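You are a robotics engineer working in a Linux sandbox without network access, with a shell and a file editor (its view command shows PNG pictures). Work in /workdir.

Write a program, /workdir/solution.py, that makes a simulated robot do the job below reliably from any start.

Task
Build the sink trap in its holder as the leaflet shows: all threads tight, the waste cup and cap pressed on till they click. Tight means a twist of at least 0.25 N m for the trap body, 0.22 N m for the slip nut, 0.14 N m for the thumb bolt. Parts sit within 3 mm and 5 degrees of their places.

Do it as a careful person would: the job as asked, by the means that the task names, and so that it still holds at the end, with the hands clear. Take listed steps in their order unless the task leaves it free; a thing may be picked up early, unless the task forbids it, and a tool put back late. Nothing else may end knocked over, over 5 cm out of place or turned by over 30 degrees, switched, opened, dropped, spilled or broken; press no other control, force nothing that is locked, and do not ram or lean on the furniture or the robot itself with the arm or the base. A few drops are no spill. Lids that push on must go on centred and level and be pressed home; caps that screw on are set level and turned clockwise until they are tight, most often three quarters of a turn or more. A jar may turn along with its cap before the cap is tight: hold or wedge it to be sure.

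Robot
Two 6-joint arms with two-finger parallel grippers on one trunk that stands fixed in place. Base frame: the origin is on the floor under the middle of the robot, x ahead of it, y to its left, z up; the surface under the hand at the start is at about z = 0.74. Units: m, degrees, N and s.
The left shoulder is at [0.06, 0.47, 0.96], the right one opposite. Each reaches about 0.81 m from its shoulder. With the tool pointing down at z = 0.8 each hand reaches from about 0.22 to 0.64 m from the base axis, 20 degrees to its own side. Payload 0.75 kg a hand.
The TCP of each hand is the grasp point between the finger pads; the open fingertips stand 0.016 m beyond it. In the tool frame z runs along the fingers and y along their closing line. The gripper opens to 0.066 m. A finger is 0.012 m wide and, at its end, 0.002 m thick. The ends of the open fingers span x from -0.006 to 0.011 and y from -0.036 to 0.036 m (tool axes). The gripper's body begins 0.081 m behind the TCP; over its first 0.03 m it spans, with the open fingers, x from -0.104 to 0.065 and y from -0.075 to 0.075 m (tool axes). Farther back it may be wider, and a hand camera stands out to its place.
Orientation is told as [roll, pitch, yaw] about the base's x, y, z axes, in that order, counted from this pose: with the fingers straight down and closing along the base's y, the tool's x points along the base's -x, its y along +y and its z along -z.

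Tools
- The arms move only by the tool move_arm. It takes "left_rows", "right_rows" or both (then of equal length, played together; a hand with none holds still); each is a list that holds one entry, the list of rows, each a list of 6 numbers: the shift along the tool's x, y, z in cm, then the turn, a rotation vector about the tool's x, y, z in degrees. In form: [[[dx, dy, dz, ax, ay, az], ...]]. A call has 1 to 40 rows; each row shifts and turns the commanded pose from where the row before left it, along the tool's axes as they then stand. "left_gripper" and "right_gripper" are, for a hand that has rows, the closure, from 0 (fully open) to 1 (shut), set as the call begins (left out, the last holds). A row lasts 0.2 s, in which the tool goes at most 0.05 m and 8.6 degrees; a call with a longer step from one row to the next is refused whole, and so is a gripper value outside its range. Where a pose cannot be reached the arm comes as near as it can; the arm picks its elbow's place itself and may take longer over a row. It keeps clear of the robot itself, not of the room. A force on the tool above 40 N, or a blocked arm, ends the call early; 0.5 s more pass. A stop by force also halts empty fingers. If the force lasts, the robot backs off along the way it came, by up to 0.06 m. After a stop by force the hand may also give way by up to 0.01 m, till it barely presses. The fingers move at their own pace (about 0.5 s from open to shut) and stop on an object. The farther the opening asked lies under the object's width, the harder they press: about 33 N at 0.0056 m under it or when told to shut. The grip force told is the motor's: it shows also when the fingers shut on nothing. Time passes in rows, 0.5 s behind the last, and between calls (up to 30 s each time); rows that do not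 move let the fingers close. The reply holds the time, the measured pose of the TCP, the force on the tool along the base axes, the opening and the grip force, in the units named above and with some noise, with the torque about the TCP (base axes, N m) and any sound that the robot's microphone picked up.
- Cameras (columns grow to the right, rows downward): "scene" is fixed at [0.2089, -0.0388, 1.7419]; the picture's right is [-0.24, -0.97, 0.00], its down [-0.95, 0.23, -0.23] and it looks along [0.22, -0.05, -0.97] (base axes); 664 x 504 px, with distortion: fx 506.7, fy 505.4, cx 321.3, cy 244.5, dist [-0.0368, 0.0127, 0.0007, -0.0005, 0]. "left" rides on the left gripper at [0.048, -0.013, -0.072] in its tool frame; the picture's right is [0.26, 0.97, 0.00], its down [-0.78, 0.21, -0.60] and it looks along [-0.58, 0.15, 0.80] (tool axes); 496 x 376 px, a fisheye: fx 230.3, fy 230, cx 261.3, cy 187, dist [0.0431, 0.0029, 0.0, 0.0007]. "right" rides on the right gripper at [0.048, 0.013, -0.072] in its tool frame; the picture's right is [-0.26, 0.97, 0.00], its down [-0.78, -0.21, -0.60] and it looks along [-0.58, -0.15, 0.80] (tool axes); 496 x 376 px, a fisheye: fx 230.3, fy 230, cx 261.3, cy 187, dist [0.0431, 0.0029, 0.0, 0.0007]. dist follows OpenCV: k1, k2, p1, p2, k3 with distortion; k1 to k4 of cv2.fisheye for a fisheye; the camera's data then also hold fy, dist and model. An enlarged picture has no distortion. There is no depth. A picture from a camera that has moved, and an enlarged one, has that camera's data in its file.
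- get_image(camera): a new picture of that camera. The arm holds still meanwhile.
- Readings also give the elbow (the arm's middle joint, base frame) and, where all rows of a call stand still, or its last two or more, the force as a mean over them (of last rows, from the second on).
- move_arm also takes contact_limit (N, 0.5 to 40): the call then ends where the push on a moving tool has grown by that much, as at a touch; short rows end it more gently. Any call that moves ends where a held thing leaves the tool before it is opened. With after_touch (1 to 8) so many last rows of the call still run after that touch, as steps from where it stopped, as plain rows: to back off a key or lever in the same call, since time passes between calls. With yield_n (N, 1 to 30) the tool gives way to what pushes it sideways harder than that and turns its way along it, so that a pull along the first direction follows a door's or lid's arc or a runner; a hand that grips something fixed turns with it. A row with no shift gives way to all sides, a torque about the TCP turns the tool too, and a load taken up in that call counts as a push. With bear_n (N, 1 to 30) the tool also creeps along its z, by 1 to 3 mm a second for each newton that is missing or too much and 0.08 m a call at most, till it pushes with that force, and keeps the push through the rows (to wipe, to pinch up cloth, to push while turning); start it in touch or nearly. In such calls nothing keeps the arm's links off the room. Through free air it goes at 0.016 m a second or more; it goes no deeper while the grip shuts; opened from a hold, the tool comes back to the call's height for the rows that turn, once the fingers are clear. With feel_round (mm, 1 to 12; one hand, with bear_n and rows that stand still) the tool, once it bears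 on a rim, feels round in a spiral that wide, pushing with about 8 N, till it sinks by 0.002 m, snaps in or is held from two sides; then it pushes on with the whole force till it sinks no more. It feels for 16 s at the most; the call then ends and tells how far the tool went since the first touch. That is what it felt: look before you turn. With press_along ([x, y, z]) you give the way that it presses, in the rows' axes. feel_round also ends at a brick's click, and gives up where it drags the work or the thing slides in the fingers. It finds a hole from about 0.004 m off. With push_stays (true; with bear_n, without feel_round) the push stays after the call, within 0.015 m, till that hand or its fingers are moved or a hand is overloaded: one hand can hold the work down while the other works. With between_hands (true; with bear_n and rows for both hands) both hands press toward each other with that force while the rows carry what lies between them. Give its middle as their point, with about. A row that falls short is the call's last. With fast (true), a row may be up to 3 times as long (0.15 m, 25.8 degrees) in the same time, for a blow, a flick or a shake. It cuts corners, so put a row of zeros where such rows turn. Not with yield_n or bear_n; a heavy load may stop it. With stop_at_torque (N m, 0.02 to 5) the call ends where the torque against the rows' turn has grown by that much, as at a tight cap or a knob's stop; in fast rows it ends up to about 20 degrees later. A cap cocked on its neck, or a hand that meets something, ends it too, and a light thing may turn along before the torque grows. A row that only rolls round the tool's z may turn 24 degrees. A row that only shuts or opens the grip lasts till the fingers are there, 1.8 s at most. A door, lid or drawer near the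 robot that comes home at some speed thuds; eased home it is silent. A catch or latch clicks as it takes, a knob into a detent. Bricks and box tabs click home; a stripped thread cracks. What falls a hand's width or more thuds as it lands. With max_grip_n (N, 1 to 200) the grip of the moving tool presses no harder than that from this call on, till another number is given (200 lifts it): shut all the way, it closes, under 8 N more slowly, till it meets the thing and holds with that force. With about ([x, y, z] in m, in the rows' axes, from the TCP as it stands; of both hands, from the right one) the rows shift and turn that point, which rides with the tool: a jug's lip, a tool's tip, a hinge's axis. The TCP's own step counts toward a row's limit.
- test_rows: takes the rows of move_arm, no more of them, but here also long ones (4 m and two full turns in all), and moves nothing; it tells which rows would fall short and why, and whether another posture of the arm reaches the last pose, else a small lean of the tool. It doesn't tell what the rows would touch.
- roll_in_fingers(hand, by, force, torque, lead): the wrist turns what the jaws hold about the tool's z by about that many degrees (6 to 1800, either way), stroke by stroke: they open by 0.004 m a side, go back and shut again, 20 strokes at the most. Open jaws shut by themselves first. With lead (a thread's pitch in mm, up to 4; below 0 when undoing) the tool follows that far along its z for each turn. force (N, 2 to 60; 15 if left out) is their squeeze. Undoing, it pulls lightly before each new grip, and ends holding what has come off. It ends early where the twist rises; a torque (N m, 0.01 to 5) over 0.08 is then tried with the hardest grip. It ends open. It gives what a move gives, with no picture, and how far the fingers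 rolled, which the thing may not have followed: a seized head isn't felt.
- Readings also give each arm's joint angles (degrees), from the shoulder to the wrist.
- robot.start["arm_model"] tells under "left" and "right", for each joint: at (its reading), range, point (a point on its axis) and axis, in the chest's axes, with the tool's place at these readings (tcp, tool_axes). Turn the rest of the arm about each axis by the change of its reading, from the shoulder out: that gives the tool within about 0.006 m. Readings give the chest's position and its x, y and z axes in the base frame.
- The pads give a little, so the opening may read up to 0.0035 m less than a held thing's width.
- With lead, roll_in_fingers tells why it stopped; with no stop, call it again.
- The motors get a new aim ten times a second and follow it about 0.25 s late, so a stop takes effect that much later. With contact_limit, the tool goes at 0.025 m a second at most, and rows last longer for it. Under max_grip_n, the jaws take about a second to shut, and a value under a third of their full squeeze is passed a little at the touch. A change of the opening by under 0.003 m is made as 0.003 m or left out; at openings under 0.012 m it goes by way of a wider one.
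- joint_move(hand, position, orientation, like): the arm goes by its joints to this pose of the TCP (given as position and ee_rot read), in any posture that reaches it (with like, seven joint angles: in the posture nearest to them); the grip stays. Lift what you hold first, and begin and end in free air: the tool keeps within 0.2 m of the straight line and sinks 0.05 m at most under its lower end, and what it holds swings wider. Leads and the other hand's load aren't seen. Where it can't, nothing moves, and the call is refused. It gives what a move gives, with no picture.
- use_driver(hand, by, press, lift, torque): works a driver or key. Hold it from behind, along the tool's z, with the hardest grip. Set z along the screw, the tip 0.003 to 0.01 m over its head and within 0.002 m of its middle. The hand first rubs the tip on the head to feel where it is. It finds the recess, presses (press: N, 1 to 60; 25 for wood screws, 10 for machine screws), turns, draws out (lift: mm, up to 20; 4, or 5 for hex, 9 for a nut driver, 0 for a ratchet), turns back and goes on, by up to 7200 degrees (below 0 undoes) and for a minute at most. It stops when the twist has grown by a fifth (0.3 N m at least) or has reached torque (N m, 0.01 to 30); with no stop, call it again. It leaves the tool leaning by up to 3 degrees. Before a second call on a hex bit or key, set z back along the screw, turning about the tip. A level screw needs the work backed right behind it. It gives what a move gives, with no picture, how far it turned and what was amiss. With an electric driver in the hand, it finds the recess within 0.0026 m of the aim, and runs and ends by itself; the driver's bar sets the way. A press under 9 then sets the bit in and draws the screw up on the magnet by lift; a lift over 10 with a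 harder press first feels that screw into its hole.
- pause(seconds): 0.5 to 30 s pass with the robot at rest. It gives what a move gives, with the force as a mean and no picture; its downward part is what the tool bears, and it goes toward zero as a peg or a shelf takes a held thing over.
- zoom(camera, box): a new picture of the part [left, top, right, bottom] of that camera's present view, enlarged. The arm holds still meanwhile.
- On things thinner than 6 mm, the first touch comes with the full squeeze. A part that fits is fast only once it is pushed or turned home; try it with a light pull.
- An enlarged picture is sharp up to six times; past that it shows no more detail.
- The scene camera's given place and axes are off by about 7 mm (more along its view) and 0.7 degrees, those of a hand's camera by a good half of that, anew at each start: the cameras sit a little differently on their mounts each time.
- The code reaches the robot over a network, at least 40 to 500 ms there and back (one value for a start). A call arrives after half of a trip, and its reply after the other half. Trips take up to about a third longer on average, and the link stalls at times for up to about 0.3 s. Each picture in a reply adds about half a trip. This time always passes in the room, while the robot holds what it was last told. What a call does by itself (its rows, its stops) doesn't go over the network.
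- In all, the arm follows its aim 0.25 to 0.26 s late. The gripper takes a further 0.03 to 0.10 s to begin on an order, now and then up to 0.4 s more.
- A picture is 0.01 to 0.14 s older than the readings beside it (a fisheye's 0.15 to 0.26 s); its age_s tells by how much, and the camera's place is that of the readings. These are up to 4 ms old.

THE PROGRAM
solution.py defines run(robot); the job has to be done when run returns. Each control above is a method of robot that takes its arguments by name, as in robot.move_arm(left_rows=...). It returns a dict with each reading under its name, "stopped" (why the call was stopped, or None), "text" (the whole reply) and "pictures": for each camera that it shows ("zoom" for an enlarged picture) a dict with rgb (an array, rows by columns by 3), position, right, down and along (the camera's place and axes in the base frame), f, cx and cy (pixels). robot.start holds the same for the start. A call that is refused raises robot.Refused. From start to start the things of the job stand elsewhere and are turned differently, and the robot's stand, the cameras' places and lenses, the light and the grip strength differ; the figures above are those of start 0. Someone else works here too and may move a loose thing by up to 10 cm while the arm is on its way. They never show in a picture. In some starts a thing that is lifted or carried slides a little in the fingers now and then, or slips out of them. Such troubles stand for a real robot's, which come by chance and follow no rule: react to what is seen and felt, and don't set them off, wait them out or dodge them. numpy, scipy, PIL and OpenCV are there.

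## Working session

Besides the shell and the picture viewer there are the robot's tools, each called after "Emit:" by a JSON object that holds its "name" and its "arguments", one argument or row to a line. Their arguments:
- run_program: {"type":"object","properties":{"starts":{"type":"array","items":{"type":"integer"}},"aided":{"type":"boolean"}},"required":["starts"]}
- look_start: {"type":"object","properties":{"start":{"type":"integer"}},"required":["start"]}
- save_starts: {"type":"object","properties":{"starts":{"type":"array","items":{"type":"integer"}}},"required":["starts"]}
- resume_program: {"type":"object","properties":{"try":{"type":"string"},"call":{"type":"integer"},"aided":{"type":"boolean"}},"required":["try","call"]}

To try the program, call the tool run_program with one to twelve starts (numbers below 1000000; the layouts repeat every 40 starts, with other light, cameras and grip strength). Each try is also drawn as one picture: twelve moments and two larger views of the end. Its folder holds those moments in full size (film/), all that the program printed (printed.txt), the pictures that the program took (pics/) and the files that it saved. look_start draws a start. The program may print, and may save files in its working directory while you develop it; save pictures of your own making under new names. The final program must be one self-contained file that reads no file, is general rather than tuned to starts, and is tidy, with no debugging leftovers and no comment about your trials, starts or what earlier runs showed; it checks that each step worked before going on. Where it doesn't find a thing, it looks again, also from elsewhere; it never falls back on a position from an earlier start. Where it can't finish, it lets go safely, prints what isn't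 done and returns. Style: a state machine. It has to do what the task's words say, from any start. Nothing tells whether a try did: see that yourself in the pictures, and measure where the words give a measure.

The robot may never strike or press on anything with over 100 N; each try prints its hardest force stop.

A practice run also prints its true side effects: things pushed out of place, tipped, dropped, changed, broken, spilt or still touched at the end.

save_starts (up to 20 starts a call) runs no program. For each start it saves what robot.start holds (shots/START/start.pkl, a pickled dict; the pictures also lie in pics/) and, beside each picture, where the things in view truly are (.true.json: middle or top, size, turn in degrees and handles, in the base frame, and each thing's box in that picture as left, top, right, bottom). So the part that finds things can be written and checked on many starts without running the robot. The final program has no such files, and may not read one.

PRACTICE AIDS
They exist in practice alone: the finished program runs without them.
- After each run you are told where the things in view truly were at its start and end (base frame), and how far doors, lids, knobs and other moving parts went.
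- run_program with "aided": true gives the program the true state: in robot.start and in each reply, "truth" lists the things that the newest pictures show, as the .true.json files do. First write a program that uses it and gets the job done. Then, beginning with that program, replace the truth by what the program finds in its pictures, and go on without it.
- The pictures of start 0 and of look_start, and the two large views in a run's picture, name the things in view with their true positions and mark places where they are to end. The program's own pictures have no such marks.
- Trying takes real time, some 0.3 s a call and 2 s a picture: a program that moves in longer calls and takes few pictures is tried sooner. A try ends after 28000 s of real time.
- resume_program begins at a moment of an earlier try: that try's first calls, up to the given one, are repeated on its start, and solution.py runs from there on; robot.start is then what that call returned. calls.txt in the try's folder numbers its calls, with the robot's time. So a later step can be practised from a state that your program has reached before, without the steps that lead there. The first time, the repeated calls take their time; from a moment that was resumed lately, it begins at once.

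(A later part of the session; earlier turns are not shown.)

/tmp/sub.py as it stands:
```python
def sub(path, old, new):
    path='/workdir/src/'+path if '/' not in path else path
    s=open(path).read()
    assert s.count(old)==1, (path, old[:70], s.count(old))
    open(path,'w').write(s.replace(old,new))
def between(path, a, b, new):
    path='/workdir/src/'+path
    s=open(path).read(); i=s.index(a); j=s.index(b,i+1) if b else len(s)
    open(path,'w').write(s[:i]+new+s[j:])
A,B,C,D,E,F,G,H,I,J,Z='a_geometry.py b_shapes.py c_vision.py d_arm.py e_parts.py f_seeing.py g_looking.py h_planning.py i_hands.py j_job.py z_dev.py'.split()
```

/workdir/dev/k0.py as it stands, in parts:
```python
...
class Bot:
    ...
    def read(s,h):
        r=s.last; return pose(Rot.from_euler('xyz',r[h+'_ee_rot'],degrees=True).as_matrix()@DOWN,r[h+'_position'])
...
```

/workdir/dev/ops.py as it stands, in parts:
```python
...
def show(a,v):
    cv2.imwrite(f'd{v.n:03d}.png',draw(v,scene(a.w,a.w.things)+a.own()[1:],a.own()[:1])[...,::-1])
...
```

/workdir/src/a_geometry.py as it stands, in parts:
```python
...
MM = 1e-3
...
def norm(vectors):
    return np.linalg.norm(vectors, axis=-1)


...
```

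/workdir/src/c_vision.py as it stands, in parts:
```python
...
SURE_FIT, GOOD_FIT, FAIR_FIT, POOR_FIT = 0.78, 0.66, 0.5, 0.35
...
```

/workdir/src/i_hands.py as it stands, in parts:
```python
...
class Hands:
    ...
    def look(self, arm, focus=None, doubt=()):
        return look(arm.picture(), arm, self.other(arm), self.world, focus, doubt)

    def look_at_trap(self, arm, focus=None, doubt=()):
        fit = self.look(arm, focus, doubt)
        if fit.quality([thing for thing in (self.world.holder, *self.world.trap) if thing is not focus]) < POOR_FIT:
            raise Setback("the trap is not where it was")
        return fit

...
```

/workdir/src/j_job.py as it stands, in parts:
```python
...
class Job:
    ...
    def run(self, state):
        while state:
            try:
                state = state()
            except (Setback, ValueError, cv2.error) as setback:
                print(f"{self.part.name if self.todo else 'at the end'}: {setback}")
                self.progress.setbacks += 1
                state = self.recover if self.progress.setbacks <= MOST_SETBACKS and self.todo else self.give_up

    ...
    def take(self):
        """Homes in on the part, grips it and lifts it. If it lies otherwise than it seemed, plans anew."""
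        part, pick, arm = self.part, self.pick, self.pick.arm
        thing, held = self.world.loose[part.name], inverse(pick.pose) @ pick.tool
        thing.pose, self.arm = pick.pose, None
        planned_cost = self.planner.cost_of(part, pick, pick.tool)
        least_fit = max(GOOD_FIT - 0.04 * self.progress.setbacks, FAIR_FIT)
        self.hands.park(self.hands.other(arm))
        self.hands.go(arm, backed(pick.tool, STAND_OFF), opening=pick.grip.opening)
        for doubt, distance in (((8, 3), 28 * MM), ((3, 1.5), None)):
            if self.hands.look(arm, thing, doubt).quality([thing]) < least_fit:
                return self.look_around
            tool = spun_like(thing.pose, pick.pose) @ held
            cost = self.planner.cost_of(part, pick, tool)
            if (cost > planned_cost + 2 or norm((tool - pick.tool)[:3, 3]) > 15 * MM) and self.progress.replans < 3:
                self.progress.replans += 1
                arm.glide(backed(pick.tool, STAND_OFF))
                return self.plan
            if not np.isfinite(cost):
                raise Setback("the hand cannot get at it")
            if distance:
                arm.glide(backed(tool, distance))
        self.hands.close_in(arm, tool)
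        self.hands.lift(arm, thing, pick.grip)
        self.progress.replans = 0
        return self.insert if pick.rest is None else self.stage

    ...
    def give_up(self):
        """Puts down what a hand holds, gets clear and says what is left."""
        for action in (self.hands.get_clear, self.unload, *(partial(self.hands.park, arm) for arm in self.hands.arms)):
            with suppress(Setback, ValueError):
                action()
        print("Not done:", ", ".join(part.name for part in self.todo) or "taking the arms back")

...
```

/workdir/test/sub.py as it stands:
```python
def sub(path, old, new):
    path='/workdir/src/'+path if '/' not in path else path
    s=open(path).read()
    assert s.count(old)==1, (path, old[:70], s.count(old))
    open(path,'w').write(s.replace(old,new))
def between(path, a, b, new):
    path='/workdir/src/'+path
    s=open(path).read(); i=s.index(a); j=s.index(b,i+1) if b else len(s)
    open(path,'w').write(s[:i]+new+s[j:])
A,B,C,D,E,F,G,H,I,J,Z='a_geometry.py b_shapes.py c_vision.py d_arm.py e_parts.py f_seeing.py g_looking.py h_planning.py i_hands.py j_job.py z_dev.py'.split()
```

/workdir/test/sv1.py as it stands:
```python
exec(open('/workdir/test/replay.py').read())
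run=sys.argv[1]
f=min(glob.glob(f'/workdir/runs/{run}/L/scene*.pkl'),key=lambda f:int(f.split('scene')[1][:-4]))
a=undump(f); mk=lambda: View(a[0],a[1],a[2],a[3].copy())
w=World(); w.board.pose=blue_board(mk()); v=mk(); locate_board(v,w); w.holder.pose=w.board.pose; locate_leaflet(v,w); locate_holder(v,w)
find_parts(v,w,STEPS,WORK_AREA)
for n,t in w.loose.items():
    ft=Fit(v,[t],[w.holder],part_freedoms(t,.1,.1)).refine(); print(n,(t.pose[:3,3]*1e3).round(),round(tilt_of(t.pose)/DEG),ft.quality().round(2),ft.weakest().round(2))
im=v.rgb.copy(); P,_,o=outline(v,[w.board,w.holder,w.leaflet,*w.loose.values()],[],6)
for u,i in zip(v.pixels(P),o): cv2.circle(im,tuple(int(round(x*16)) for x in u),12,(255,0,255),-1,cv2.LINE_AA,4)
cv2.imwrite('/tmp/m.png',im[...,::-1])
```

Emit:
{"name": "run_program", "arguments": {
  "starts": [217,251,253,259,261,270,272,274,275,277,278,279],
  "aided": true
}}

```text
start 217: the program crashed; ended at 120 s after 60 calls; force stops 0; side effects: none; picture: runs/040_start217/film.png
truly, at the start (base frame, m): sediment cup middle [0.503, 0.06, 0.776], turned -90.0 degrees; sealing ring middle [0.408, 0.06, 0.757], turned -90.0 degrees; dip tube middle [0.293, -0.058, 0.795], turned -105.0 degrees; red washer middle [0.271, 0.1, 0.749], turned 158.0 degrees; sealing ring middle [0.408, -0.19, 0.757], turned -90.0 degrees; waste strainer middle [0.503, -0.28, 0.756], turned -90.0 degrees; trap body middle [0.521, 0.194, 0.776], turned 78.0 degrees; slip nut middle [0.282, 0.208, 0.755], turned -139.0 degrees; waste cup middle [0.503, -0.19, 0.768], turned -90.0 degrees; thumb bolt middle [0.314, -0.006, 0.758], turned 41.0 degrees; waste cap middle [0.304, -0.224, 0.755], turned -127.0 degrees; trap holder middle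 [0.453, -0.065, 0.762], turned -90.0 degrees; blue work board middle [0.418, -0.065, 0.751], turned -90.0 degrees; sink trap leaflet middle [0.694, 0.035, 0.873], turned -87.0 degrees
truly, at the end (base frame, m): sediment cup middle [0.453, -0.065, 0.786], turned 179.0 degrees; sealing ring middle [0.408, 0.06, 0.757], turned -90.0 degrees; dip tube middle [0.293, -0.058, 0.795], turned -105.0 degrees; red washer middle [0.271, 0.1, 0.749], turned 158.0 degrees; sealing ring middle [0.408, -0.19, 0.757], turned -90.0 degrees; waste strainer middle [0.503, -0.28, 0.756], turned -90.0 degrees; trap body middle [0.521, 0.194, 0.776], turned 78.0 degrees; slip nut middle [0.282, 0.208, 0.755], turned -139.0 degrees; waste cup middle [0.503, -0.19, 0.768], turned -90.0 degrees; thumb bolt middle [0.315, -0.005, 0.758], turned 40.0 degrees; waste cap middle [0.304, -0.224, 0.755], turned -127.0 degrees; trap holder middle [0.453, -0.065, 0.762], turned -90.0 degrees; blue work board middle [0.418, -0.065, 0.751], turned -90.0 degrees; sink trap leaflet middle [0.694, 0.035, 0.873], turned -87.0 degrees
Traceback (most recent call last):
  File "solution.py", line 2570, in run
    job = DEV['job'] = Job(robot); job.run(job.prepare)
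                                   ~~~~~~~^^^^^^^^^^^^^
  File "solution.py", line 2214, in run
    state = state()
  File "solution.py", line 2474, in <lambda>
    new = lambda *a, **k: fn(old, *a, **k)
                          ~~^^^^^^^^^^^^^^
  File "solution.py", line 2554, in _
    try: r = old(s)
             ~~~^^^
  File "solution.py", line 2361, in inspect
    sits_right, pose = self.hands.examine(arm, part)
                       ~~~~~~~~~~~~~~~~~~^^^^^^^^^^^
  File "solution.py", line 1967, in examine
    if fit.quality([thing]) > (SURE_FIT, GOOD_FIT, FAIR_FIT)[bool(known) + tinted]:
                              ~~~~~~~~~~~~~~~~~~~~~~~~~~~~~~^^^^^^^^^^^^^^^^^^^^^^
TypeError: tuple indices must be integers or slices, not numpy.bool

start 251: the program crashed; ended at 110 s after 47 calls; force stops 0; side effects: none; picture: runs/040_start251/film.png
truly, at the start (base frame, m): sediment cup middle [0.553, 0.16, 0.776], turned -90.0 degrees; sealing ring middle [0.458, 0.16, 0.757], turned -90.0 degrees; dip tube middle [0.347, 0.121, 0.795], turned 69.0 degrees; red washer middle [0.326, -0.103, 0.751], turned -47.0 degrees; sealing ring middle [0.458, -0.09, 0.757], turned -90.0 degrees; waste strainer middle [0.553, -0.18, 0.756], turned -90.0 degrees; trap body middle [0.53, 0.281, 0.776], turned 1.0 degrees; slip nut middle [0.379, -0.02, 0.758], turned -59.0 degrees; waste cup middle [0.535, -0.086, 0.768], turned -11.0 degrees; thumb bolt middle [0.457, -0.183, 0.758], turned 46.0 degrees; waste cap middle [0.334, -0.231, 0.753], turned 20.0 degrees; blue work board middle [0.468, 0.035, 0.751], turned -90.0 degrees; trap holder middle [0.503, 0.035, 0.762], turned -90.0 degrees; sink trap leaflet middle [0.743, 0.023, 0.873], turned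 -89.0 degrees
truly, at the end (base frame, m): sediment cup middle [0.502, 0.035, 0.786], turned -90.0 degrees; sealing ring middle [0.458, 0.16, 0.757], turned -90.0 degrees; dip tube middle [0.347, 0.121, 0.795], turned 69.0 degrees; red washer middle [0.326, -0.103, 0.751], turned -47.0 degrees; sealing ring middle [0.458, -0.09, 0.757], turned -90.0 degrees; waste strainer middle [0.553, -0.18, 0.756], turned -90.0 degrees; trap body middle [0.53, 0.281, 0.776], turned 1.0 degrees; slip nut middle [0.379, -0.02, 0.758], turned -59.0 degrees; waste cup middle [0.535, -0.086, 0.768], turned -11.0 degrees; thumb bolt middle [0.457, -0.181, 0.758], turned 84.0 degrees; waste cap middle [0.334, -0.231, 0.753], turned 20.0 degrees; trap holder middle [0.503, 0.035, 0.762], turned -90.0 degrees; blue work board middle [0.468, 0.035, 0.751], turned -90.0 degrees; sink trap leaflet middle [0.743, 0.023, 0.873], turned -89.0 degrees
Traceback (most recent call last):
  File "solution.py", line 2570, in run
    job = DEV['job'] = Job(robot); job.run(job.prepare)
                                   ~~~~~~~^^^^^^^^^^^^^
  File "solution.py", line 2214, in run
    state = state()
  File "solution.py", line 2474, in <lambda>
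    new = lambda *a, **k: fn(old, *a, **k)
                          ~~^^^^^^^^^^^^^^
  File "solution.py", line 2554, in _
    try: r = old(s)
             ~~~^^^
  File "solution.py", line 2361, in inspect
    sits_right, pose = self.hands.examine(arm, part)
                       ~~~~~~~~~~~~~~~~~~^^^^^^^^^^^
  File "solution.py", line 1967, in examine
    if fit.quality([thing]) > (SURE_FIT, GOOD_FIT, FAIR_FIT)[bool(known) + tinted]:
                              ~~~~~~~~~~~~~~~~~~~~~~~~~~~~~~^^^^^^^^^^^^^^^^^^^^^^
TypeError: tuple indices must be integers or slices, not numpy.bool

start 253: the program crashed; ended at 95 s after 45 calls; force stops 0; side effects: none; picture: runs/040_start253/film.png
truly, at the start (base frame, m): sediment cup middle [0.547, 0.134, 0.776], turned 94.0 degrees; sealing ring middle [0.458, 0.11, 0.757], turned -90.0 degrees; dip tube middle [0.367, -0.139, 0.795], turned 180.0 degrees; red washer middle [0.343, 0.133, 0.751], turned -50.0 degrees; sealing ring middle [0.458, -0.14, 0.757], turned -90.0 degrees; waste strainer middle [0.573, -0.291, 0.753], turned -103.0 degrees; trap body middle [0.56, 0.253, 0.776], turned 91.0 degrees; slip nut middle [0.312, -0.036, 0.755], turned -16.0 degrees; waste cup middle [0.564, -0.144, 0.768], turned 100.0 degrees; thumb bolt middle [0.326, -0.226, 0.759], turned 159.0 degrees; waste cap middle [0.39, -0.019, 0.755], turned -60.0 degrees; blue work board middle [0.468, -0.015, 0.751], turned -90.0 degrees; trap holder middle [0.503, -0.015, 0.762], turned -90.0 degrees
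truly, at the end (base frame, m): sediment cup middle [0.503, -0.015, 0.786], turned 90.0 degrees; sealing ring middle [0.458, 0.11, 0.757], turned -90.0 degrees; dip tube middle [0.367, -0.139, 0.795], turned 180.0 degrees; red washer middle [0.343, 0.133, 0.751], turned -50.0 degrees; sealing ring middle [0.458, -0.14, 0.757], turned -90.0 degrees; waste strainer middle [0.573, -0.291, 0.753], turned -103.0 degrees; trap body middle [0.56, 0.253, 0.776], turned 91.0 degrees; slip nut middle [0.312, -0.036, 0.755], turned -16.0 degrees; waste cup middle [0.564, -0.144, 0.768], turned 100.0 degrees; thumb bolt middle [0.326, -0.226, 0.758], turned 161.0 degrees; waste cap middle [0.39, -0.019, 0.755], turned -60.0 degrees; trap holder middle [0.503, -0.015, 0.762], turned -90.0 degrees; blue work board middle [0.468, -0.015, 0.751], turned -90.0 degrees; sink trap leaflet middle [0.724, -0.077, 0.873], turned -91.0 degrees
Traceback (most recent call last):
  File "solution.py", line 2570, in run
    job = DEV['job'] = Job(robot); job.run(job.prepare)
                                   ~~~~~~~^^^^^^^^^^^^^
  File "solution.py", line 2214, in run
    state = state()
  File "solution.py", line 2474, in <lambda>
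    new = lambda *a, **k: fn(old, *a, **k)
                          ~~^^^^^^^^^^^^^^
  File "solution.py", line 2554, in _
    try: r = old(s)
             ~~~^^^
  File "solution.py", line 2361, in inspect
    sits_right, pose = self.hands.examine(arm, part)
                       ~~~~~~~~~~~~~~~~~~^^^^^^^^^^^
  File "solution.py", line 1967, in examine
    if fit.quality([thing]) > (SURE_FIT, GOOD_FIT, FAIR_FIT)[bool(known) + tinted]:
                              ~~~~~~~~~~~~~~~~~~~~~~~~~~~~~~^^^^^^^^^^^^^^^^^^^^^^
TypeError: tuple indices must be integers or slices, not numpy.bool

start 259: the program crashed; ended at 108 s after 48 calls; force stops 0; side effects: none; picture: runs/040_start259/film.png
truly, at the start (base frame, m): sediment cup middle [0.553, 0.01, 0.776], turned -90.0 degrees; sealing ring middle [0.458, 0.01, 0.757], turned -90.0 degrees; dip tube middle [0.386, 0.22, 0.756], turned -92.0 degrees; red washer middle [0.314, -0.026, 0.748], turned -54.0 degrees; sealing ring middle [0.458, -0.24, 0.757], turned -90.0 degrees; waste strainer middle [0.515, -0.333, 0.756], turned 119.0 degrees; trap body middle [0.525, 0.13, 0.776], turned -135.0 degrees; slip nut middle [0.379, -0.11, 0.758], turned -14.0 degrees; waste cup middle [0.553, -0.24, 0.768], turned -90.0 degrees; thumb bolt middle [0.313, -0.155, 0.75], turned -110.0 degrees; waste cap middle [0.378, -0.302, 0.755], turned 127.0 degrees; blue work board middle [0.468, -0.115, 0.751], turned -90.0 degrees; trap holder middle [0.503, -0.115, 0.762], turned -90.0 degrees; sink trap leaflet middle [0.745, -0.197, 0.873], turned -90.0 degrees
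truly, at the end (base frame, m): sediment cup middle [0.503, -0.114, 0.786], turned -180.0 degrees; sealing ring middle [0.458, 0.01, 0.757], turned -90.0 degrees; dip tube middle [0.386, 0.22, 0.756], turned -92.0 degrees; red washer middle [0.314, -0.026, 0.748], turned -54.0 degrees; sealing ring middle [0.458, -0.24, 0.757], turned -90.0 degrees; waste strainer middle [0.515, -0.333, 0.756], turned 119.0 degrees; trap body middle [0.525, 0.13, 0.776], turned -135.0 degrees; slip nut middle [0.379, -0.11, 0.758], turned -14.0 degrees; waste cup middle [0.553, -0.24, 0.768], turned -90.0 degrees; thumb bolt middle [0.313, -0.155, 0.75], turned -110.0 degrees; waste cap middle [0.378, -0.302, 0.755], turned 127.0 degrees; trap holder middle [0.503, -0.115, 0.762], turned -90.0 degrees; blue work board middle [0.468, -0.115, 0.751], turned -90.0 degrees; sink trap leaflet middle [0.745, -0.197, 0.873], turned -90.0 degrees
Traceback (most recent call last):
  File "solution.py", line 2570, in run
    job = DEV['job'] = Job(robot); job.run(job.prepare)
                                   ~~~~~~~^^^^^^^^^^^^^
  File "solution.py", line 2214, in run
    state = state()
  File "solution.py", line 2474, in <lambda>
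    new = lambda *a, **k: fn(old, *a, **k)
                          ~~^^^^^^^^^^^^^^
  File "solution.py", line 2554, in _
    try: r = old(s)
             ~~~^^^
  File "solution.py", line 2361, in inspect
    sits_right, pose = self.hands.examine(arm, part)
                       ~~~~~~~~~~~~~~~~~~^^^^^^^^^^^
  File "solution.py", line 1967, in examine
    if fit.quality([thing]) > (SURE_FIT, GOOD_FIT, FAIR_FIT)[bool(known) + tinted]:
                              ~~~~~~~~~~~~~~~~~~~~~~~~~~~~~~^^^^^^^^^^^^^^^^^^^^^^
TypeError: tuple indices must be integers or slices, not numpy.bool

start 261: the program crashed; ended at 104 s after 43 calls; force stops 0; side effects: none; picture: runs/040_start261/film.png
truly, at the start (base frame, m): sediment cup middle [0.553, 0.11, 0.776], turned -90.0 degrees; sealing ring middle [0.458, 0.11, 0.757], turned -90.0 degrees; dip tube middle [0.367, 0.243, 0.795], turned 51.0 degrees; red washer middle [0.323, -0.068, 0.75], turned -124.0 degrees; sealing ring middle [0.458, -0.14, 0.757], turned -90.0 degrees; waste strainer middle [0.567, -0.221, 0.756], turned -22.0 degrees; trap body middle [0.547, 0.215, 0.776], turned 8.0 degrees; slip nut middle [0.319, 0.076, 0.756], turned -153.0 degrees; waste cup middle [0.553, -0.14, 0.768], turned -90.0 degrees; thumb bolt middle [0.352, 0.164, 0.758], turned 8.0 degrees; waste cap middle [0.373, -0.204, 0.755], turned -56.0 degrees; blue work board middle [0.468, -0.015, 0.751], turned -90.0 degrees; trap holder middle [0.503, -0.015, 0.762], turned -90.0 degrees
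truly, at the end (base frame, m): sediment cup middle [0.504, -0.015, 0.786], turned -90.0 degrees; sealing ring middle [0.458, 0.11, 0.757], turned -90.0 degrees; dip tube middle [0.367, 0.243, 0.795], turned 51.0 degrees; red washer middle [0.323, -0.068, 0.75], turned -124.0 degrees; sealing ring middle [0.458, -0.14, 0.757], turned -90.0 degrees; waste strainer middle [0.567, -0.221, 0.756], turned -22.0 degrees; trap body middle [0.547, 0.215, 0.776], turned 8.0 degrees; slip nut middle [0.319, 0.076, 0.756], turned -153.0 degrees; waste cup middle [0.553, -0.14, 0.768], turned -90.0 degrees; thumb bolt middle [0.355, 0.165, 0.758], turned 30.0 degrees; waste cap middle [0.373, -0.204, 0.755], turned -56.0 degrees; trap holder middle [0.503, -0.015, 0.762], turned -90.0 degrees; blue work board middle [0.468, -0.015, 0.751], turned -90.0 degrees; sink trap leaflet middle [0.752, -0.07, 0.873], turned -93.0 degrees
Traceback (most recent call last):
  File "solution.py", line 2570, in run
    job = DEV['job'] = Job(robot); job.run(job.prepare)
                                   ~~~~~~~^^^^^^^^^^^^^
  File "solution.py", line 2214, in run
    state = state()
  File "solution.py", line 2474, in <lambda>
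    new = lambda *a, **k: fn(old, *a, **k)
                          ~~^^^^^^^^^^^^^^
  File "solution.py", line 2554, in _
    try: r = old(s)
             ~~~^^^
  File "solution.py", line 2361, in inspect
    sits_right, pose = self.hands.examine(arm, part)
                       ~~~~~~~~~~~~~~~~~~^^^^^^^^^^^
  File "solution.py", line 1967, in examine
    if fit.quality([thing]) > (SURE_FIT, GOOD_FIT, FAIR_FIT)[bool(known) + tinted]:
                              ~~~~~~~~~~~~~~~~~~~~~~~~~~~~~~^^^^^^^^^^^^^^^^^^^^^^
TypeError: tuple indices must be integers or slices, not numpy.bool

start 270: the program crashed; ended at 115 s after 55 calls; force stops 0; side effects: none; picture: runs/040_start270/film.png
truly, at the start (base frame, m): sediment cup middle [0.553, 0.11, 0.776], turned -90.0 degrees; sealing ring middle [0.458, 0.11, 0.757], turned -90.0 degrees; dip tube middle [0.443, 0.195, 0.795], turned -72.0 degrees; red washer middle [0.336, 0.002, 0.751], turned -170.0 degrees; sealing ring middle [0.458, -0.14, 0.757], turned -90.0 degrees; waste strainer middle [0.604, -0.279, 0.756], turned -141.0 degrees; trap body middle [0.66, 0.238, 0.768], turned 126.0 degrees; slip nut middle [0.319, 0.212, 0.756], turned 71.0 degrees; waste cup middle [0.54, -0.143, 0.768], turned 5.0 degrees; thumb bolt middle [0.504, -0.303, 0.75], turned -78.0 degrees; waste cap middle [0.339, -0.284, 0.753], turned -127.0 degrees; blue work board middle [0.468, -0.015, 0.751], turned -90.0 degrees; trap holder middle [0.503, -0.015, 0.762], turned -90.0 degrees
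truly, at the end (base frame, m): sediment cup middle [0.503, -0.016, 0.786], turned -180.0 degrees; sealing ring middle [0.458, 0.11, 0.757], turned -90.0 degrees; dip tube middle [0.443, 0.195, 0.795], turned -72.0 degrees; red washer middle [0.336, 0.002, 0.751], turned -170.0 degrees; sealing ring middle [0.458, -0.14, 0.757], turned -90.0 degrees; waste strainer middle [0.604, -0.279, 0.756], turned -141.0 degrees; trap body middle [0.66, 0.238, 0.768], turned 126.0 degrees; slip nut middle [0.319, 0.212, 0.756], turned 71.0 degrees; waste cup middle [0.54, -0.143, 0.768], turned 5.0 degrees; thumb bolt middle [0.504, -0.303, 0.75], turned -78.0 degrees; waste cap middle [0.339, -0.284, 0.753], turned -127.0 degrees; trap holder middle [0.503, -0.015, 0.762], turned -90.0 degrees; blue work board middle [0.468, -0.015, 0.751], turned -90.0 degrees; sink trap leaflet middle [0.764, -0.078, 0.873], turned -91.0 degrees
Traceback (most recent call last):
  File "solution.py", line 2570, in run
    job = DEV['job'] = Job(robot); job.run(job.prepare)
                                   ~~~~~~~^^^^^^^^^^^^^
  File "solution.py", line 2214, in run
    state = state()
  File "solution.py", line 2474, in <lambda>
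    new = lambda *a, **k: fn(old, *a, **k)
                          ~~^^^^^^^^^^^^^^
  File "solution.py", line 2554, in _
    try: r = old(s)
             ~~~^^^
  File "solution.py", line 2361, in inspect
    sits_right, pose = self.hands.examine(arm, part)
                       ~~~~~~~~~~~~~~~~~~^^^^^^^^^^^
  File "solution.py", line 1967, in examine
    if fit.quality([thing]) > (SURE_FIT, GOOD_FIT, FAIR_FIT)[bool(known) + tinted]:
                              ~~~~~~~~~~~~~~~~~~~~~~~~~~~~~~^^^^^^^^^^^^^^^^^^^^^^
TypeError: tuple indices must be integers or slices, not numpy.bool

start 272: the program crashed; ended at 111 s after 44 calls; force stops 0; side effects: none; picture: runs/040_start272/film.png
truly, at the start (base frame, m): sediment cup middle [0.566, 0.056, 0.776], turned 120.0 degrees; sealing ring middle [0.458, 0.06, 0.757], turned -90.0 degrees; dip tube middle [0.368, 0.137, 0.795], turned -40.0 degrees; red washer middle [0.404, -0.1, 0.751], turned -95.0 degrees; sealing ring middle [0.458, -0.19, 0.757], turned -90.0 degrees; waste strainer middle [0.571, -0.276, 0.756], turned 109.0 degrees; trap body middle [0.538, 0.155, 0.782], turned -90.0 degrees; slip nut middle [0.322, -0.034, 0.757], turned 145.0 degrees; waste cup middle [0.553, -0.19, 0.768], turned -90.0 degrees; thumb bolt middle [0.391, -0.31, 0.758], turned -44.0 degrees; waste cap middle [0.32, -0.247, 0.753], turned 56.0 degrees; blue work board middle [0.468, -0.065, 0.751], turned -90.0 degrees; trap holder middle [0.503, -0.065, 0.762], turned -90.0 degrees
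truly, at the end (base frame, m): sediment cup middle [0.503, -0.064, 0.786], turned 89.0 degrees; sealing ring middle [0.458, 0.06, 0.757], turned -90.0 degrees; dip tube middle [0.368, 0.137, 0.795], turned -40.0 degrees; red washer middle [0.404, -0.1, 0.751], turned -95.0 degrees; sealing ring middle [0.458, -0.19, 0.757], turned -90.0 degrees; waste strainer middle [0.571, -0.276, 0.756], turned 109.0 degrees; trap body middle [0.538, 0.155, 0.782], turned -90.0 degrees; slip nut middle [0.322, -0.034, 0.757], turned 145.0 degrees; waste cup middle [0.553, -0.19, 0.768], turned -90.0 degrees; thumb bolt middle [0.392, -0.311, 0.758], turned -44.0 degrees; waste cap middle [0.32, -0.247, 0.753], turned 56.0 degrees; trap holder middle [0.503, -0.065, 0.762], turned -90.0 degrees; blue work board middle [0.468, -0.065, 0.751], turned -90.0 degrees; sink trap leaflet middle [0.745, -0.024, 0.873], turned -90.0 degrees
Traceback (most recent call last):
  File "solution.py", line 2570, in run
    job = DEV['job'] = Job(robot); job.run(job.prepare)
                                   ~~~~~~~^^^^^^^^^^^^^
  File "solution.py", line 2214, in run
    state = state()
  File "solution.py", line 2474, in <lambda>
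    new = lambda *a, **k: fn(old, *a, **k)
                          ~~^^^^^^^^^^^^^^
  File "solution.py", line 2554, in _
    try: r = old(s)
             ~~~^^^
  File "solution.py", line 2361, in inspect
    sits_right, pose = self.hands.examine(arm, part)
                       ~~~~~~~~~~~~~~~~~~^^^^^^^^^^^
  File "solution.py", line 1967, in examine
    if fit.quality([thing]) > (SURE_FIT, GOOD_FIT, FAIR_FIT)[bool(known) + tinted]:
                              ~~~~~~~~~~~~~~~~~~~~~~~~~~~~~~^^^^^^^^^^^^^^^^^^^^^^
TypeError: tuple indices must be integers or slices, not numpy.bool

start 274: the program crashed; ended at 115 s after 54 calls; force stops 0; side effects: none; picture: runs/040_start274/film.png
truly, at the start (base frame, m): sediment cup middle [0.528, 0.104, 0.776], turned -86.0 degrees; sealing ring middle [0.408, 0.11, 0.757], turned -90.0 degrees; dip tube middle [0.284, -0.013, 0.795], turned 28.0 degrees; red washer middle [0.322, 0.066, 0.751], turned -118.0 degrees; sealing ring middle [0.408, -0.14, 0.757], turned -90.0 degrees; waste strainer middle [0.489, -0.256, 0.756], turned 90.0 degrees; trap body middle [0.468, 0.19, 0.776], turned 12.0 degrees; slip nut middle [0.322, -0.113, 0.758], turned -53.0 degrees; waste cup middle [0.503, -0.14, 0.768], turned -90.0 degrees; thumb bolt middle [0.349, 0.166, 0.758], turned -148.0 degrees; waste cap middle [0.405, -0.21, 0.755], turned -2.0 degrees; blue work board middle [0.418, -0.015, 0.751], turned -90.0 degrees; trap holder middle [0.453, -0.015, 0.762], turned -90.0 degrees
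truly, at the end (base frame, m): sediment cup middle [0.453, -0.015, 0.786], turned -89.0 degrees; sealing ring middle [0.408, 0.11, 0.757], turned -90.0 degrees; dip tube middle [0.284, -0.013, 0.795], turned 28.0 degrees; red washer middle [0.322, 0.066, 0.751], turned -118.0 degrees; sealing ring middle [0.408, -0.14, 0.757], turned -90.0 degrees; waste strainer middle [0.489, -0.256, 0.756], turned 90.0 degrees; trap body middle [0.492, 0.17, 0.773], turned 18.0 degrees; slip nut middle [0.322, -0.113, 0.758], turned -53.0 degrees; waste cup middle [0.503, -0.14, 0.768], turned -90.0 degrees; thumb bolt middle [0.349, 0.164, 0.758], turned -78.0 degrees; waste cap middle [0.405, -0.21, 0.755], turned -2.0 degrees; trap holder middle [0.453, -0.015, 0.762], turned -90.0 degrees; blue work board middle [0.418, -0.015, 0.751], turned -90.0 degrees; sink trap leaflet middle [0.719, -0.048, 0.873], turned -88.0 degrees
Traceback (most recent call last):
  File "solution.py", line 2570, in run
    job = DEV['job'] = Job(robot); job.run(job.prepare)
                                   ~~~~~~~^^^^^^^^^^^^^
  File "solution.py", line 2214, in run
    state = state()
  File "solution.py", line 2474, in <lambda>
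    new = lambda *a, **k: fn(old, *a, **k)
                          ~~^^^^^^^^^^^^^^
  File "solution.py", line 2554, in _
    try: r = old(s)
             ~~~^^^
  File "solution.py", line 2361, in inspect
    sits_right, pose = self.hands.examine(arm, part)
                       ~~~~~~~~~~~~~~~~~~^^^^^^^^^^^
  File "solution.py", line 1967, in examine
    if fit.quality([thing]) > (SURE_FIT, GOOD_FIT, FAIR_FIT)[bool(known) + tinted]:
                              ~~~~~~~~~~~~~~~~~~~~~~~~~~~~~~^^^^^^^^^^^^^^^^^^^^^^
TypeError: tuple indices must be integers or slices, not numpy.bool

start 275: the program crashed; ended at 114 s after 55 calls; force stops 0; side effects: none; picture: runs/040_start275/film.png
truly, at the start (base frame, m): sediment cup middle [0.503, 0.06, 0.776], turned -90.0 degrees; sealing ring middle [0.408, 0.06, 0.757], turned -90.0 degrees; dip tube middle [0.347, 0.12, 0.795], turned -22.0 degrees; red washer middle [0.383, 0.191, 0.751], turned -119.0 degrees; sealing ring middle [0.408, -0.19, 0.757], turned -90.0 degrees; waste strainer middle [0.528, -0.276, 0.756], turned 91.0 degrees; trap body middle [0.499, 0.231, 0.766], turned 75.0 degrees; slip nut middle [0.336, -0.058, 0.758], turned -141.0 degrees; waste cup middle [0.503, -0.19, 0.768], turned -90.0 degrees; thumb bolt middle [0.292, -0.292, 0.758], turned 142.0 degrees; waste cap middle [0.338, -0.24, 0.755], turned 39.0 degrees; trap holder middle [0.453, -0.065, 0.762], turned -90.0 degrees; blue work board middle [0.418, -0.065, 0.751], turned -90.0 degrees; sink trap leaflet middle [0.708, -0.101, 0.873], turned -91.0 degrees
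truly, at the end (base frame, m): sediment cup middle [0.453, -0.065, 0.786], turned 179.0 degrees; sealing ring middle [0.408, 0.06, 0.757], turned -90.0 degrees; dip tube middle [0.347, 0.12, 0.795], turned -22.0 degrees; red washer middle [0.383, 0.191, 0.751], turned -119.0 degrees; sealing ring middle [0.408, -0.19, 0.757], turned -90.0 degrees; waste strainer middle [0.528, -0.276, 0.756], turned 91.0 degrees; trap body middle [0.499, 0.231, 0.766], turned 75.0 degrees; slip nut middle [0.336, -0.058, 0.758], turned -141.0 degrees; waste cup middle [0.503, -0.19, 0.768], turned -90.0 degrees; thumb bolt middle [0.292, -0.292, 0.758], turned 142.0 degrees; waste cap middle [0.338, -0.24, 0.755], turned 39.0 degrees; trap holder middle [0.453, -0.065, 0.762], turned -90.0 degrees; blue work board middle [0.418, -0.065, 0.751], turned -90.0 degrees; sink trap leaflet middle [0.708, -0.101, 0.873], turned -91.0 degrees
Traceback (most recent call last):
  File "solution.py", line 2570, in run
    job = DEV['job'] = Job(robot); job.run(job.prepare)
                                   ~~~~~~~^^^^^^^^^^^^^
  File "solution.py", line 2214, in run
    state = state()
  File "solution.py", line 2474, in <lambda>
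    new = lambda *a, **k: fn(old, *a, **k)
                          ~~^^^^^^^^^^^^^^
  File "solution.py", line 2554, in _
    try: r = old(s)
             ~~~^^^
  File "solution.py", line 2361, in inspect
    sits_right, pose = self.hands.examine(arm, part)
                       ~~~~~~~~~~~~~~~~~~^^^^^^^^^^^
  File "solution.py", line 1967, in examine
    if fit.quality([thing]) > (SURE_FIT, GOOD_FIT, FAIR_FIT)[bool(known) + tinted]:
                              ~~~~~~~~~~~~~~~~~~~~~~~~~~~~~~^^^^^^^^^^^^^^^^^^^^^^
TypeError: tuple indices must be integers or slices, not numpy.bool

start 277: the program crashed; ended at 118 s after 68 calls; force stops 0; side effects: none; picture: runs/040_start277/film.png
truly, at the start (base frame, m): sediment cup middle [0.553, 0.11, 0.776], turned -90.0 degrees; sealing ring middle [0.458, 0.11, 0.757], turned -90.0 degrees; dip tube middle [0.411, 0.244, 0.795], turned -139.0 degrees; red washer middle [0.379, 0.089, 0.751], turned -6.0 degrees; sealing ring middle [0.458, -0.14, 0.757], turned -90.0 degrees; waste strainer middle [0.551, -0.294, 0.753], turned -74.0 degrees; trap body middle [0.569, 0.208, 0.776], turned 145.0 degrees; slip nut middle [0.373, 0.03, 0.758], turned -90.0 degrees; waste cup middle [0.532, -0.179, 0.768], turned -87.0 degrees; thumb bolt middle [0.332, -0.176, 0.758], turned -158.0 degrees; waste cap middle [0.321, -0.048, 0.753], turned -31.0 degrees; blue work board middle [0.468, -0.015, 0.751], turned -90.0 degrees; trap holder middle [0.503, -0.015, 0.762], turned -90.0 degrees
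truly, at the end (base frame, m): sediment cup middle [0.502, -0.015, 0.786], turned -90.0 degrees; sealing ring middle [0.458, 0.11, 0.757], turned -90.0 degrees; dip tube middle [0.411, 0.244, 0.795], turned -139.0 degrees; red washer middle [0.379, 0.089, 0.751], turned -6.0 degrees; sealing ring middle [0.458, -0.14, 0.757], turned -90.0 degrees; waste strainer middle [0.551, -0.294, 0.753], turned -74.0 degrees; trap body middle [0.569, 0.208, 0.776], turned 145.0 degrees; slip nut middle [0.373, 0.03, 0.758], turned -90.0 degrees; waste cup middle [0.532, -0.179, 0.768], turned -87.0 degrees; thumb bolt middle [0.332, -0.176, 0.758], turned -158.0 degrees; waste cap middle [0.321, -0.048, 0.753], turned -31.0 degrees; trap holder middle [0.503, -0.015, 0.762], turned -90.0 degrees; blue work board middle [0.468, -0.015, 0.751], turned -90.0 degrees; sink trap leaflet middle [0.767, 0.019, 0.873], turned -92.0 degrees
sediment cup: it is not where it was
Traceback (most recent call last):
  File "solution.py", line 2570, in run
    job = DEV['job'] = Job(robot); job.run(job.prepare)
                                   ~~~~~~~^^^^^^^^^^^^^
  File "solution.py", line 2214, in run
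    state = state()
  File "solution.py", line 2474, in <lambda>
    new = lambda *a, **k: fn(old, *a, **k)
                          ~~^^^^^^^^^^^^^^
  File "solution.py", line 2554, in _
    try: r = old(s)
             ~~~^^^
  File "solution.py", line 2361, in inspect
    sits_right, pose = self.hands.examine(arm, part)
                       ~~~~~~~~~~~~~~~~~~^^^^^^^^^^^
  File "solution.py", line 1967, in examine
    if fit.quality([thing]) > (SURE_FIT, GOOD_FIT, FAIR_FIT)[bool(known) + tinted]:
                              ~~~~~~~~~~~~~~~~~~~~~~~~~~~~~~^^^^^^^^^^^^^^^^^^^^^^
TypeError: tuple indices must be integers or slices, not numpy.bool

start 278: the program crashed; ended at 153 s after 66 calls; force stops 0; side effects: none; picture: runs/040_start278/film.png
truly, at the start (base frame, m): sediment cup middle [0.503, 0.11, 0.776], turned -90.0 degrees; sealing ring middle [0.408, 0.11, 0.757], turned -90.0 degrees; dip tube middle [0.392, 0.209, 0.795], turned 170.0 degrees; red washer middle [0.277, 0.188, 0.751], turned 54.0 degrees; sealing ring middle [0.408, -0.14, 0.757], turned -90.0 degrees; waste strainer middle [0.49, -0.278, 0.756], turned 53.0 degrees; trap body middle [0.479, 0.215, 0.776], turned -159.0 degrees; slip nut middle [0.295, -0.14, 0.758], turned 109.0 degrees; waste cup middle [0.503, -0.14, 0.768], turned -90.0 degrees; thumb bolt middle [0.255, -0.339, 0.75], turned -112.0 degrees; waste cap middle [0.37, -0.285, 0.754], turned -15.0 degrees; blue work board middle [0.418, -0.015, 0.751], turned -90.0 degrees; trap holder middle [0.453, -0.015, 0.762], turned -90.0 degrees; sink trap leaflet middle [0.693, 0.1, 0.873], turned -85.0 degrees
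truly, at the end (base frame, m): sediment cup middle [0.452, -0.014, 0.786], turned -90.0 degrees; sealing ring middle [0.408, 0.11, 0.757], turned -90.0 degrees; dip tube middle [0.392, 0.209, 0.795], turned 170.0 degrees; red washer middle [0.277, 0.188, 0.751], turned 54.0 degrees; sealing ring middle [0.408, -0.14, 0.757], turned -90.0 degrees; waste strainer middle [0.49, -0.278, 0.756], turned 53.0 degrees; trap body middle [0.479, 0.215, 0.776], turned -159.0 degrees; slip nut middle [0.295, -0.14, 0.758], turned 109.0 degrees; waste cup middle [0.503, -0.14, 0.768], turned -90.0 degrees; thumb bolt middle [0.255, -0.339, 0.75], turned -112.0 degrees; waste cap middle [0.37, -0.285, 0.754], turned -15.0 degrees; trap holder middle [0.453, -0.015, 0.762], turned -90.0 degrees; blue work board middle [0.418, -0.015, 0.751], turned -90.0 degrees; sink trap leaflet middle [0.693, 0.1, 0.873], turned -85.0 degrees
sediment cup: it is not where it was
Traceback (most recent call last):
  File "solution.py", line 2570, in run
    job = DEV['job'] = Job(robot); job.run(job.prepare)
                                   ~~~~~~~^^^^^^^^^^^^^
  File "solution.py", line 2214, in run
    state = state()
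  File "solution.py", line 2474, in <lambda>
    new = lambda *a, **k: fn(old, *a, **k)
                          ~~^^^^^^^^^^^^^^
  File "solution.py", line 2554, in _
    try: r = old(s)
             ~~~^^^
  File "solution.py", line 2361, in inspect
    sits_right, pose = self.hands.examine(arm, part)
                       ~~~~~~~~~~~~~~~~~~^^^^^^^^^^^
  File "solution.py", line 1967, in examine
    if fit.quality([thing]) > (SURE_FIT, GOOD_FIT, FAIR_FIT)[bool(known) + tinted]:
                              ~~~~~~~~~~~~~~~~~~~~~~~~~~~~~~^^^^^^^^^^^^^^^^^^^^^^
TypeError: tuple indices must be integers or slices, not numpy.bool

start 279: the program crashed; ended at 145 s after 81 calls; force stops 0; side effects: none; picture: runs/040_start279/film.png
truly, at the start (base frame, m): sediment cup middle [0.553, 0.01, 0.776], turned -90.0 degrees; sealing ring middle [0.458, 0.01, 0.757], turned -90.0 degrees; dip tube middle [0.397, 0.144, 0.795], turned 107.0 degrees; red washer middle [0.389, 0.018, 0.751], turned 109.0 degrees; sealing ring middle [0.458, -0.24, 0.757], turned -90.0 degrees; waste strainer middle [0.616, -0.381, 0.754], turned -146.0 degrees; trap body middle [0.529, 0.099, 0.776], turned 90.0 degrees; slip nut middle [0.319, -0.018, 0.756], turned 74.0 degrees; waste cup middle [0.574, -0.283, 0.768], turned -91.0 degrees; thumb bolt middle [0.281, 0.067, 0.75], turned -10.0 degrees; waste cap middle [0.389, -0.196, 0.755], turned -173.0 degrees; blue work board middle [0.468, -0.115, 0.751], turned -90.0 degrees; trap holder middle [0.503, -0.115, 0.762], turned -90.0 degrees
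truly, at the end (base frame, m): sediment cup middle [0.503, -0.114, 0.786], turned -180.0 degrees; sealing ring middle [0.458, 0.01, 0.757], turned -90.0 degrees; dip tube middle [0.397, 0.144, 0.795], turned 107.0 degrees; red washer middle [0.389, 0.018, 0.751], turned 109.0 degrees; sealing ring middle [0.458, -0.24, 0.757], turned -90.0 degrees; waste strainer middle [0.616, -0.381, 0.754], turned -146.0 degrees; trap body middle [0.529, 0.099, 0.776], turned 90.0 degrees; slip nut middle [0.319, -0.018, 0.756], turned 74.0 degrees; waste cup middle [0.574, -0.283, 0.768], turned -91.0 degrees; thumb bolt middle [0.281, 0.067, 0.75], turned -10.0 degrees; waste cap middle [0.389, -0.196, 0.755], turned -173.0 degrees; trap holder middle [0.503, -0.115, 0.762], turned -90.0 degrees; blue work board middle [0.468, -0.115, 0.751], turned -90.0 degrees; sink trap leaflet middle [0.763, -0.093, 0.873], turned -87.0 degrees
sediment cup: it is not where it was
Traceback (most recent call last):
  File "solution.py", line 2570, in run
    job = DEV['job'] = Job(robot); job.run(job.prepare)
                                   ~~~~~~~^^^^^^^^^^^^^
  File "solution.py", line 2214, in run
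    state = state()
  File "solution.py", line 2474, in <lambda>
    new = lambda *a, **k: fn(old, *a, **k)
                          ~~^^^^^^^^^^^^^^
  File "solution.py", line 2554, in _
    try: r = old(s)
             ~~~^^^
  File "solution.py", line 2361, in inspect
    sits_right, pose = self.hands.examine(arm, part)
                       ~~~~~~~~~~~~~~~~~~^^^^^^^^^^^
  File "solution.py", line 1967, in examine
    if fit.quality([thing]) > (SURE_FIT, GOOD_FIT, FAIR_FIT)[bool(known) + tinted]:
                              ~~~~~~~~~~~~~~~~~~~~~~~~~~~~~~^^^^^^^^^^^^^^^^^^^^^^
TypeError: tuple indices must be integers or slices, not numpy.bool
```

```bash
cd /workdir && cat > /tmp/e.py <<'E'
exec(open('/workdir/test/sub.py').read())
sub(I,'[bool(known) + tinted]','[bool(known) + int(tinted)]')
E
python3 /tmp/e.py; for s in 277 278 279 274; do echo == $s; grep -v "glide\|travel\|err.* tilt [0-9]*/[0-9]*$" runs/040_start$s/out.txt | grep -v "^ *File\|^    [a-z ~]" | head -16| cut -c1-170; done; for d in runs/040_*; do echo $d; sed -n '3,16p' $d/out.txt | grep "MISSING\|err" | awk '{s=$0; gsub(/.*err\[/,"",s); gsub(/\].*/,"",s); n=split(s,a," "); if ($0 ~ /MISSING/ || a[1]*a[1]+a[2]*a[2]+a[3]*a[3]>20) print}'; done
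```

```text
== 277
prepare [sediment cup] call 0 t0.0 real 0 cpu 0
survey [sediment cup] call 4 t4.2 real 5 cpu 1
plan [sediment cup] call 18 t7.9 real 56 cpu 24
  look1 l q0.88 st0.89 d6.1° [-0.6 -1.6 -6.9]  0.2s
  look2 r q0.85 st0.88 d1.0° [ 1.3 -0.7 -0.8]  0.2s
  pick left 36 cost 0.0 at [ 554.7  109.   748. ] tilt 0 
take [sediment cup] call 23 t49.0 real 89 cpu 25
  look3 l q0.82 st0.87 d1.0° [ 0.4  0.   0. ] focus0.65 [-4.  13.1 -0.2] 36° err[13.2  2.2 -2.3] tilt 22/0 0.9s
look_around [sediment cup] call 26 t61.0 real 103 cpu 26
## sediment cup: it is not where it was
recover [sediment cup] call 27 t63.6 real 105 cpu 26
survey [sediment cup] call 27 t63.6 real 105 cpu 26
plan [sediment cup] call 39 t69.2 real 133 cpu 30
  pick left 36 cost 0.1 at [ 526.3  120.4  748. ] tilt 0 
take [sediment cup] call 39 t69.2 real 133 cpu 30
  look4 l q0.88 st0.89 d0.4° [ 0.8 -0.9  1. ] focus0.87 [-0.2  0.8  0.5] 5° err[-0.5  0.6  0.5] tilt 0/0 0.6s
== 278
prepare [sediment cup] call 0 t0.0 real 1 cpu 1
survey [sediment cup] call 4 t4.9 real 9 cpu 1
plan [sediment cup] call 16 t11.2 real 125 cpu 51
  look1 l q0.84 st0.88 d6.0° [-1.5 -9.8  2.2]  0.2s
  look2 r q0.84 st0.86 d1.8° [ 6.5 -4.1  1.1]  0.2s
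  pick left 36 cost 0.0 at [ 505.4  108.8  747.9] tilt 0 
take [sediment cup] call 22 t69.4 real 172 cpu 52
  look3 l q0.74 st0.83 d0.3° [ 0.2 -1.1  0.1] focus0.42 [ 0.  0.  0.] 0° err[-10.8 -28.2  -0.1] tilt 0/0 1.1s
look_around [sediment cup] call 25 t81.5 real 187 cpu 54
## sediment cup: it is not where it was
recover [sediment cup] call 26 t84.6 real 189 cpu 54
survey [sediment cup] call 26 t84.6 real 189 cpu 54
plan [sediment cup] call 37 t94.3 real 210 cpu 57
  pick left 36 cost 0.4 at [ 516.5  136.9  748. ] tilt 0 
take [sediment cup] call 37 t94.3 real 210 cpu 57
  look4 l q0.80 st0.89 d1.7° [-3.2 -1.5 -3.2] focus0.82 [-0.1 -0.3  0.1] 2° err[ 0.2 -0.6  0.1] tilt 0/0 0.4s
== 279
prepare [sediment cup] call 0 t0.0 real 0 cpu 0
survey [sediment cup] call 4 t4.2 real 7 cpu 1
plan [sediment cup] call 16 t7.8 real 74 cpu 27
  look1 l q0.84 st0.87 d3.3° [-0.7  1.6  1.4]  0.2s
  look2 r q0.78 st0.83 d3.0° [-6.7  8.   1.8]  0.2s
  pick right 44 cost 0.5 at [ 548.6    9.8  748. ] tilt 1 
take [sediment cup] call 21 t51.5 real 106 cpu 28
  look3 r q0.75 st0.76 d0.4° [-2.  -0.  -0.4] focus0.69 [-0.2 -0.4  0.6] 2° err[-0.1  0.5  0.6] tilt 1/0 0.4s
  look4 r q0.73 st0.87 d0.2° [ 0.2 -0.2 -0.2] focus0.65 [ 0.   0.4 -0.2] 1° err[-0.1  0.7  0.4] tilt 0/0 0.4s
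look_around [sediment cup] call 25 t61.5 real 116 cpu 29
## sediment cup: it is not where it was
recover [sediment cup] call 26 t64.2 real 117 cpu 29
survey [sediment cup] call 26 t64.2 real 117 cpu 29
plan [sediment cup] call 36 t69.6 real 138 cpu 33
  pick right 44 cost 1.1 at [ 548.5    9.8  748. ] tilt 1 
take [sediment cup] call 36 t69.6 real 138 cpu 33
== 274
prepare [sediment cup] call 0 t0.0 real 1 cpu 1
survey [sediment cup] call 4 t5.1 real 8 cpu 1
plan [sediment cup] call 18 t9.5 real 95 cpu 24
  look1 l q0.80 st0.87 d0.9° [ 0.1 -8.  -3.1]  0.4s
  look2 r q0.86 st0.88 d7.5° [ -1.3 -16.2  -3.4]  0.2s
  pick left 36 cost 0.0 at [ 528.3   98.9  748. ] tilt 0 
take [sediment cup] call 23 t57.1 real 130 cpu 26
  look3 l q0.80 st0.74 d0.9° [-0.8  1.   3.3] focus0.75 [-0.7 -0.3  0. ] 1° err[-0.2  0.3  0. ] tilt 1/0 0.4s
  look4 l q0.80 st0.81 d0.1° [ 0.   0.2  0.2] focus0.73 [ 0.5 -0.3  0.1] 2° err[ 0.1  0.   0.1] tilt 1/0 0.4s
insert [sediment cup] call 33 t81.1 real 163 cpu 27
  look6 l q0.77 st0.77 d0.3° [ 1.3 -0.4 -0.9]  0.2s
  look7 l q0.75 st0.72 d0.1° [-0.2  0.2 -0.4]  0.1s
  look8 l q0.78 st0.74 d0.0° [ 0.2 -0.1  0.1]  0.2s
  look9 l q0.76 st0.71 d0.0° [ 0.3 -0.1  0.3]  0.1s
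inspect [sediment cup] call 53 t114.4 real 214 cpu 29
  look10 l q0.78 st0.76 d0.0° [-0.7  0.6 -0. ] focus0.79 [-0.6  1.   0.7] 4° err[ 0.4  1.2  0.7] tilt 1/0 0.4s
runs/040_start217
    red washer err[-0.8 -0.8  6.6] tilt 19/18
runs/040_start251
    red washer err[-0.6  1.   4.6] tilt 16/23
runs/040_start253
    waste strainer MISSING
runs/040_start259
runs/040_start261
    red washer err[-0.8  1.   4.8] tilt 14/19
runs/040_start270
runs/040_start272
runs/040_start274
runs/040_start275
    red washer err[-1.2  0.8  6.5] tilt 17/0
runs/040_start277
runs/040_start278
runs/040_start279
```

```bash
cd /workdir && cat > /tmp/e.py <<'E'
exec(open('/workdir/test/sub.py').read())
sub(J,'''        least_fit = max(GOOD_FIT - 0.04 * self.progress.setbacks, FAIR_FIT)
''','')
sub(J,'''            if self.hands.look(arm, thing, doubt).quality([thing]) < least_fit:
''','''            if not self.hands.finds(arm, thing, doubt, leniency=0.03 * self.progress.setbacks):
''')
sub(I,'''    def look_at_trap(self''','''    def finds(self, arm, thing, doubt, leniency):
        """Whether a look shows a loose thing. The farther it seems to be off, the clearer it has to show."""
        before = thing.pose
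        quality = self.look(arm, thing, doubt).quality([thing])
        surprise = min(norm((thing.pose - before)[:3, 3]) / (12 * MM), 1)
        return quality > max(0.6 + 0.14 * surprise - leniency, FAIR_FIT)

    def look_at_trap(self''')
sub(J,'''            except (Setback, ValueError, cv2.error) as setback:
''','''            except Exception as setback:  # whatever went wrong, the hands have to get clear and try again
''')
sub(J,'''            with suppress(Setback, ValueError):
''','''            with suppress(Exception):
''')
E
python3 /tmp/e.py; python3 test/sv1.py 040_start253
```

```text
slip nut [311. -42. 747.] 16 0.87 0.85
lower sealing ring [ 455. -143.  755.] 0 0.88 0.86
waste cup [ 561. -148.  748.] 0 0.87 0.85
red washer [341. 130. 748.] 0 0.85 0.83
trap body [524. 231. 776.] 90 0.82 0.79
sediment cup [545. 131. 748.] 0 0.8 0.77
dip tube [ 364. -143.  748.] 0 0.78 0.75
upper sealing ring [456. 107. 755.] 0 0.86 0.84
thumb bolt [ 345. -230.  758.] 90 0.74 0.64
waste cap [387. -22. 748.] 0 0.88 0.86
```

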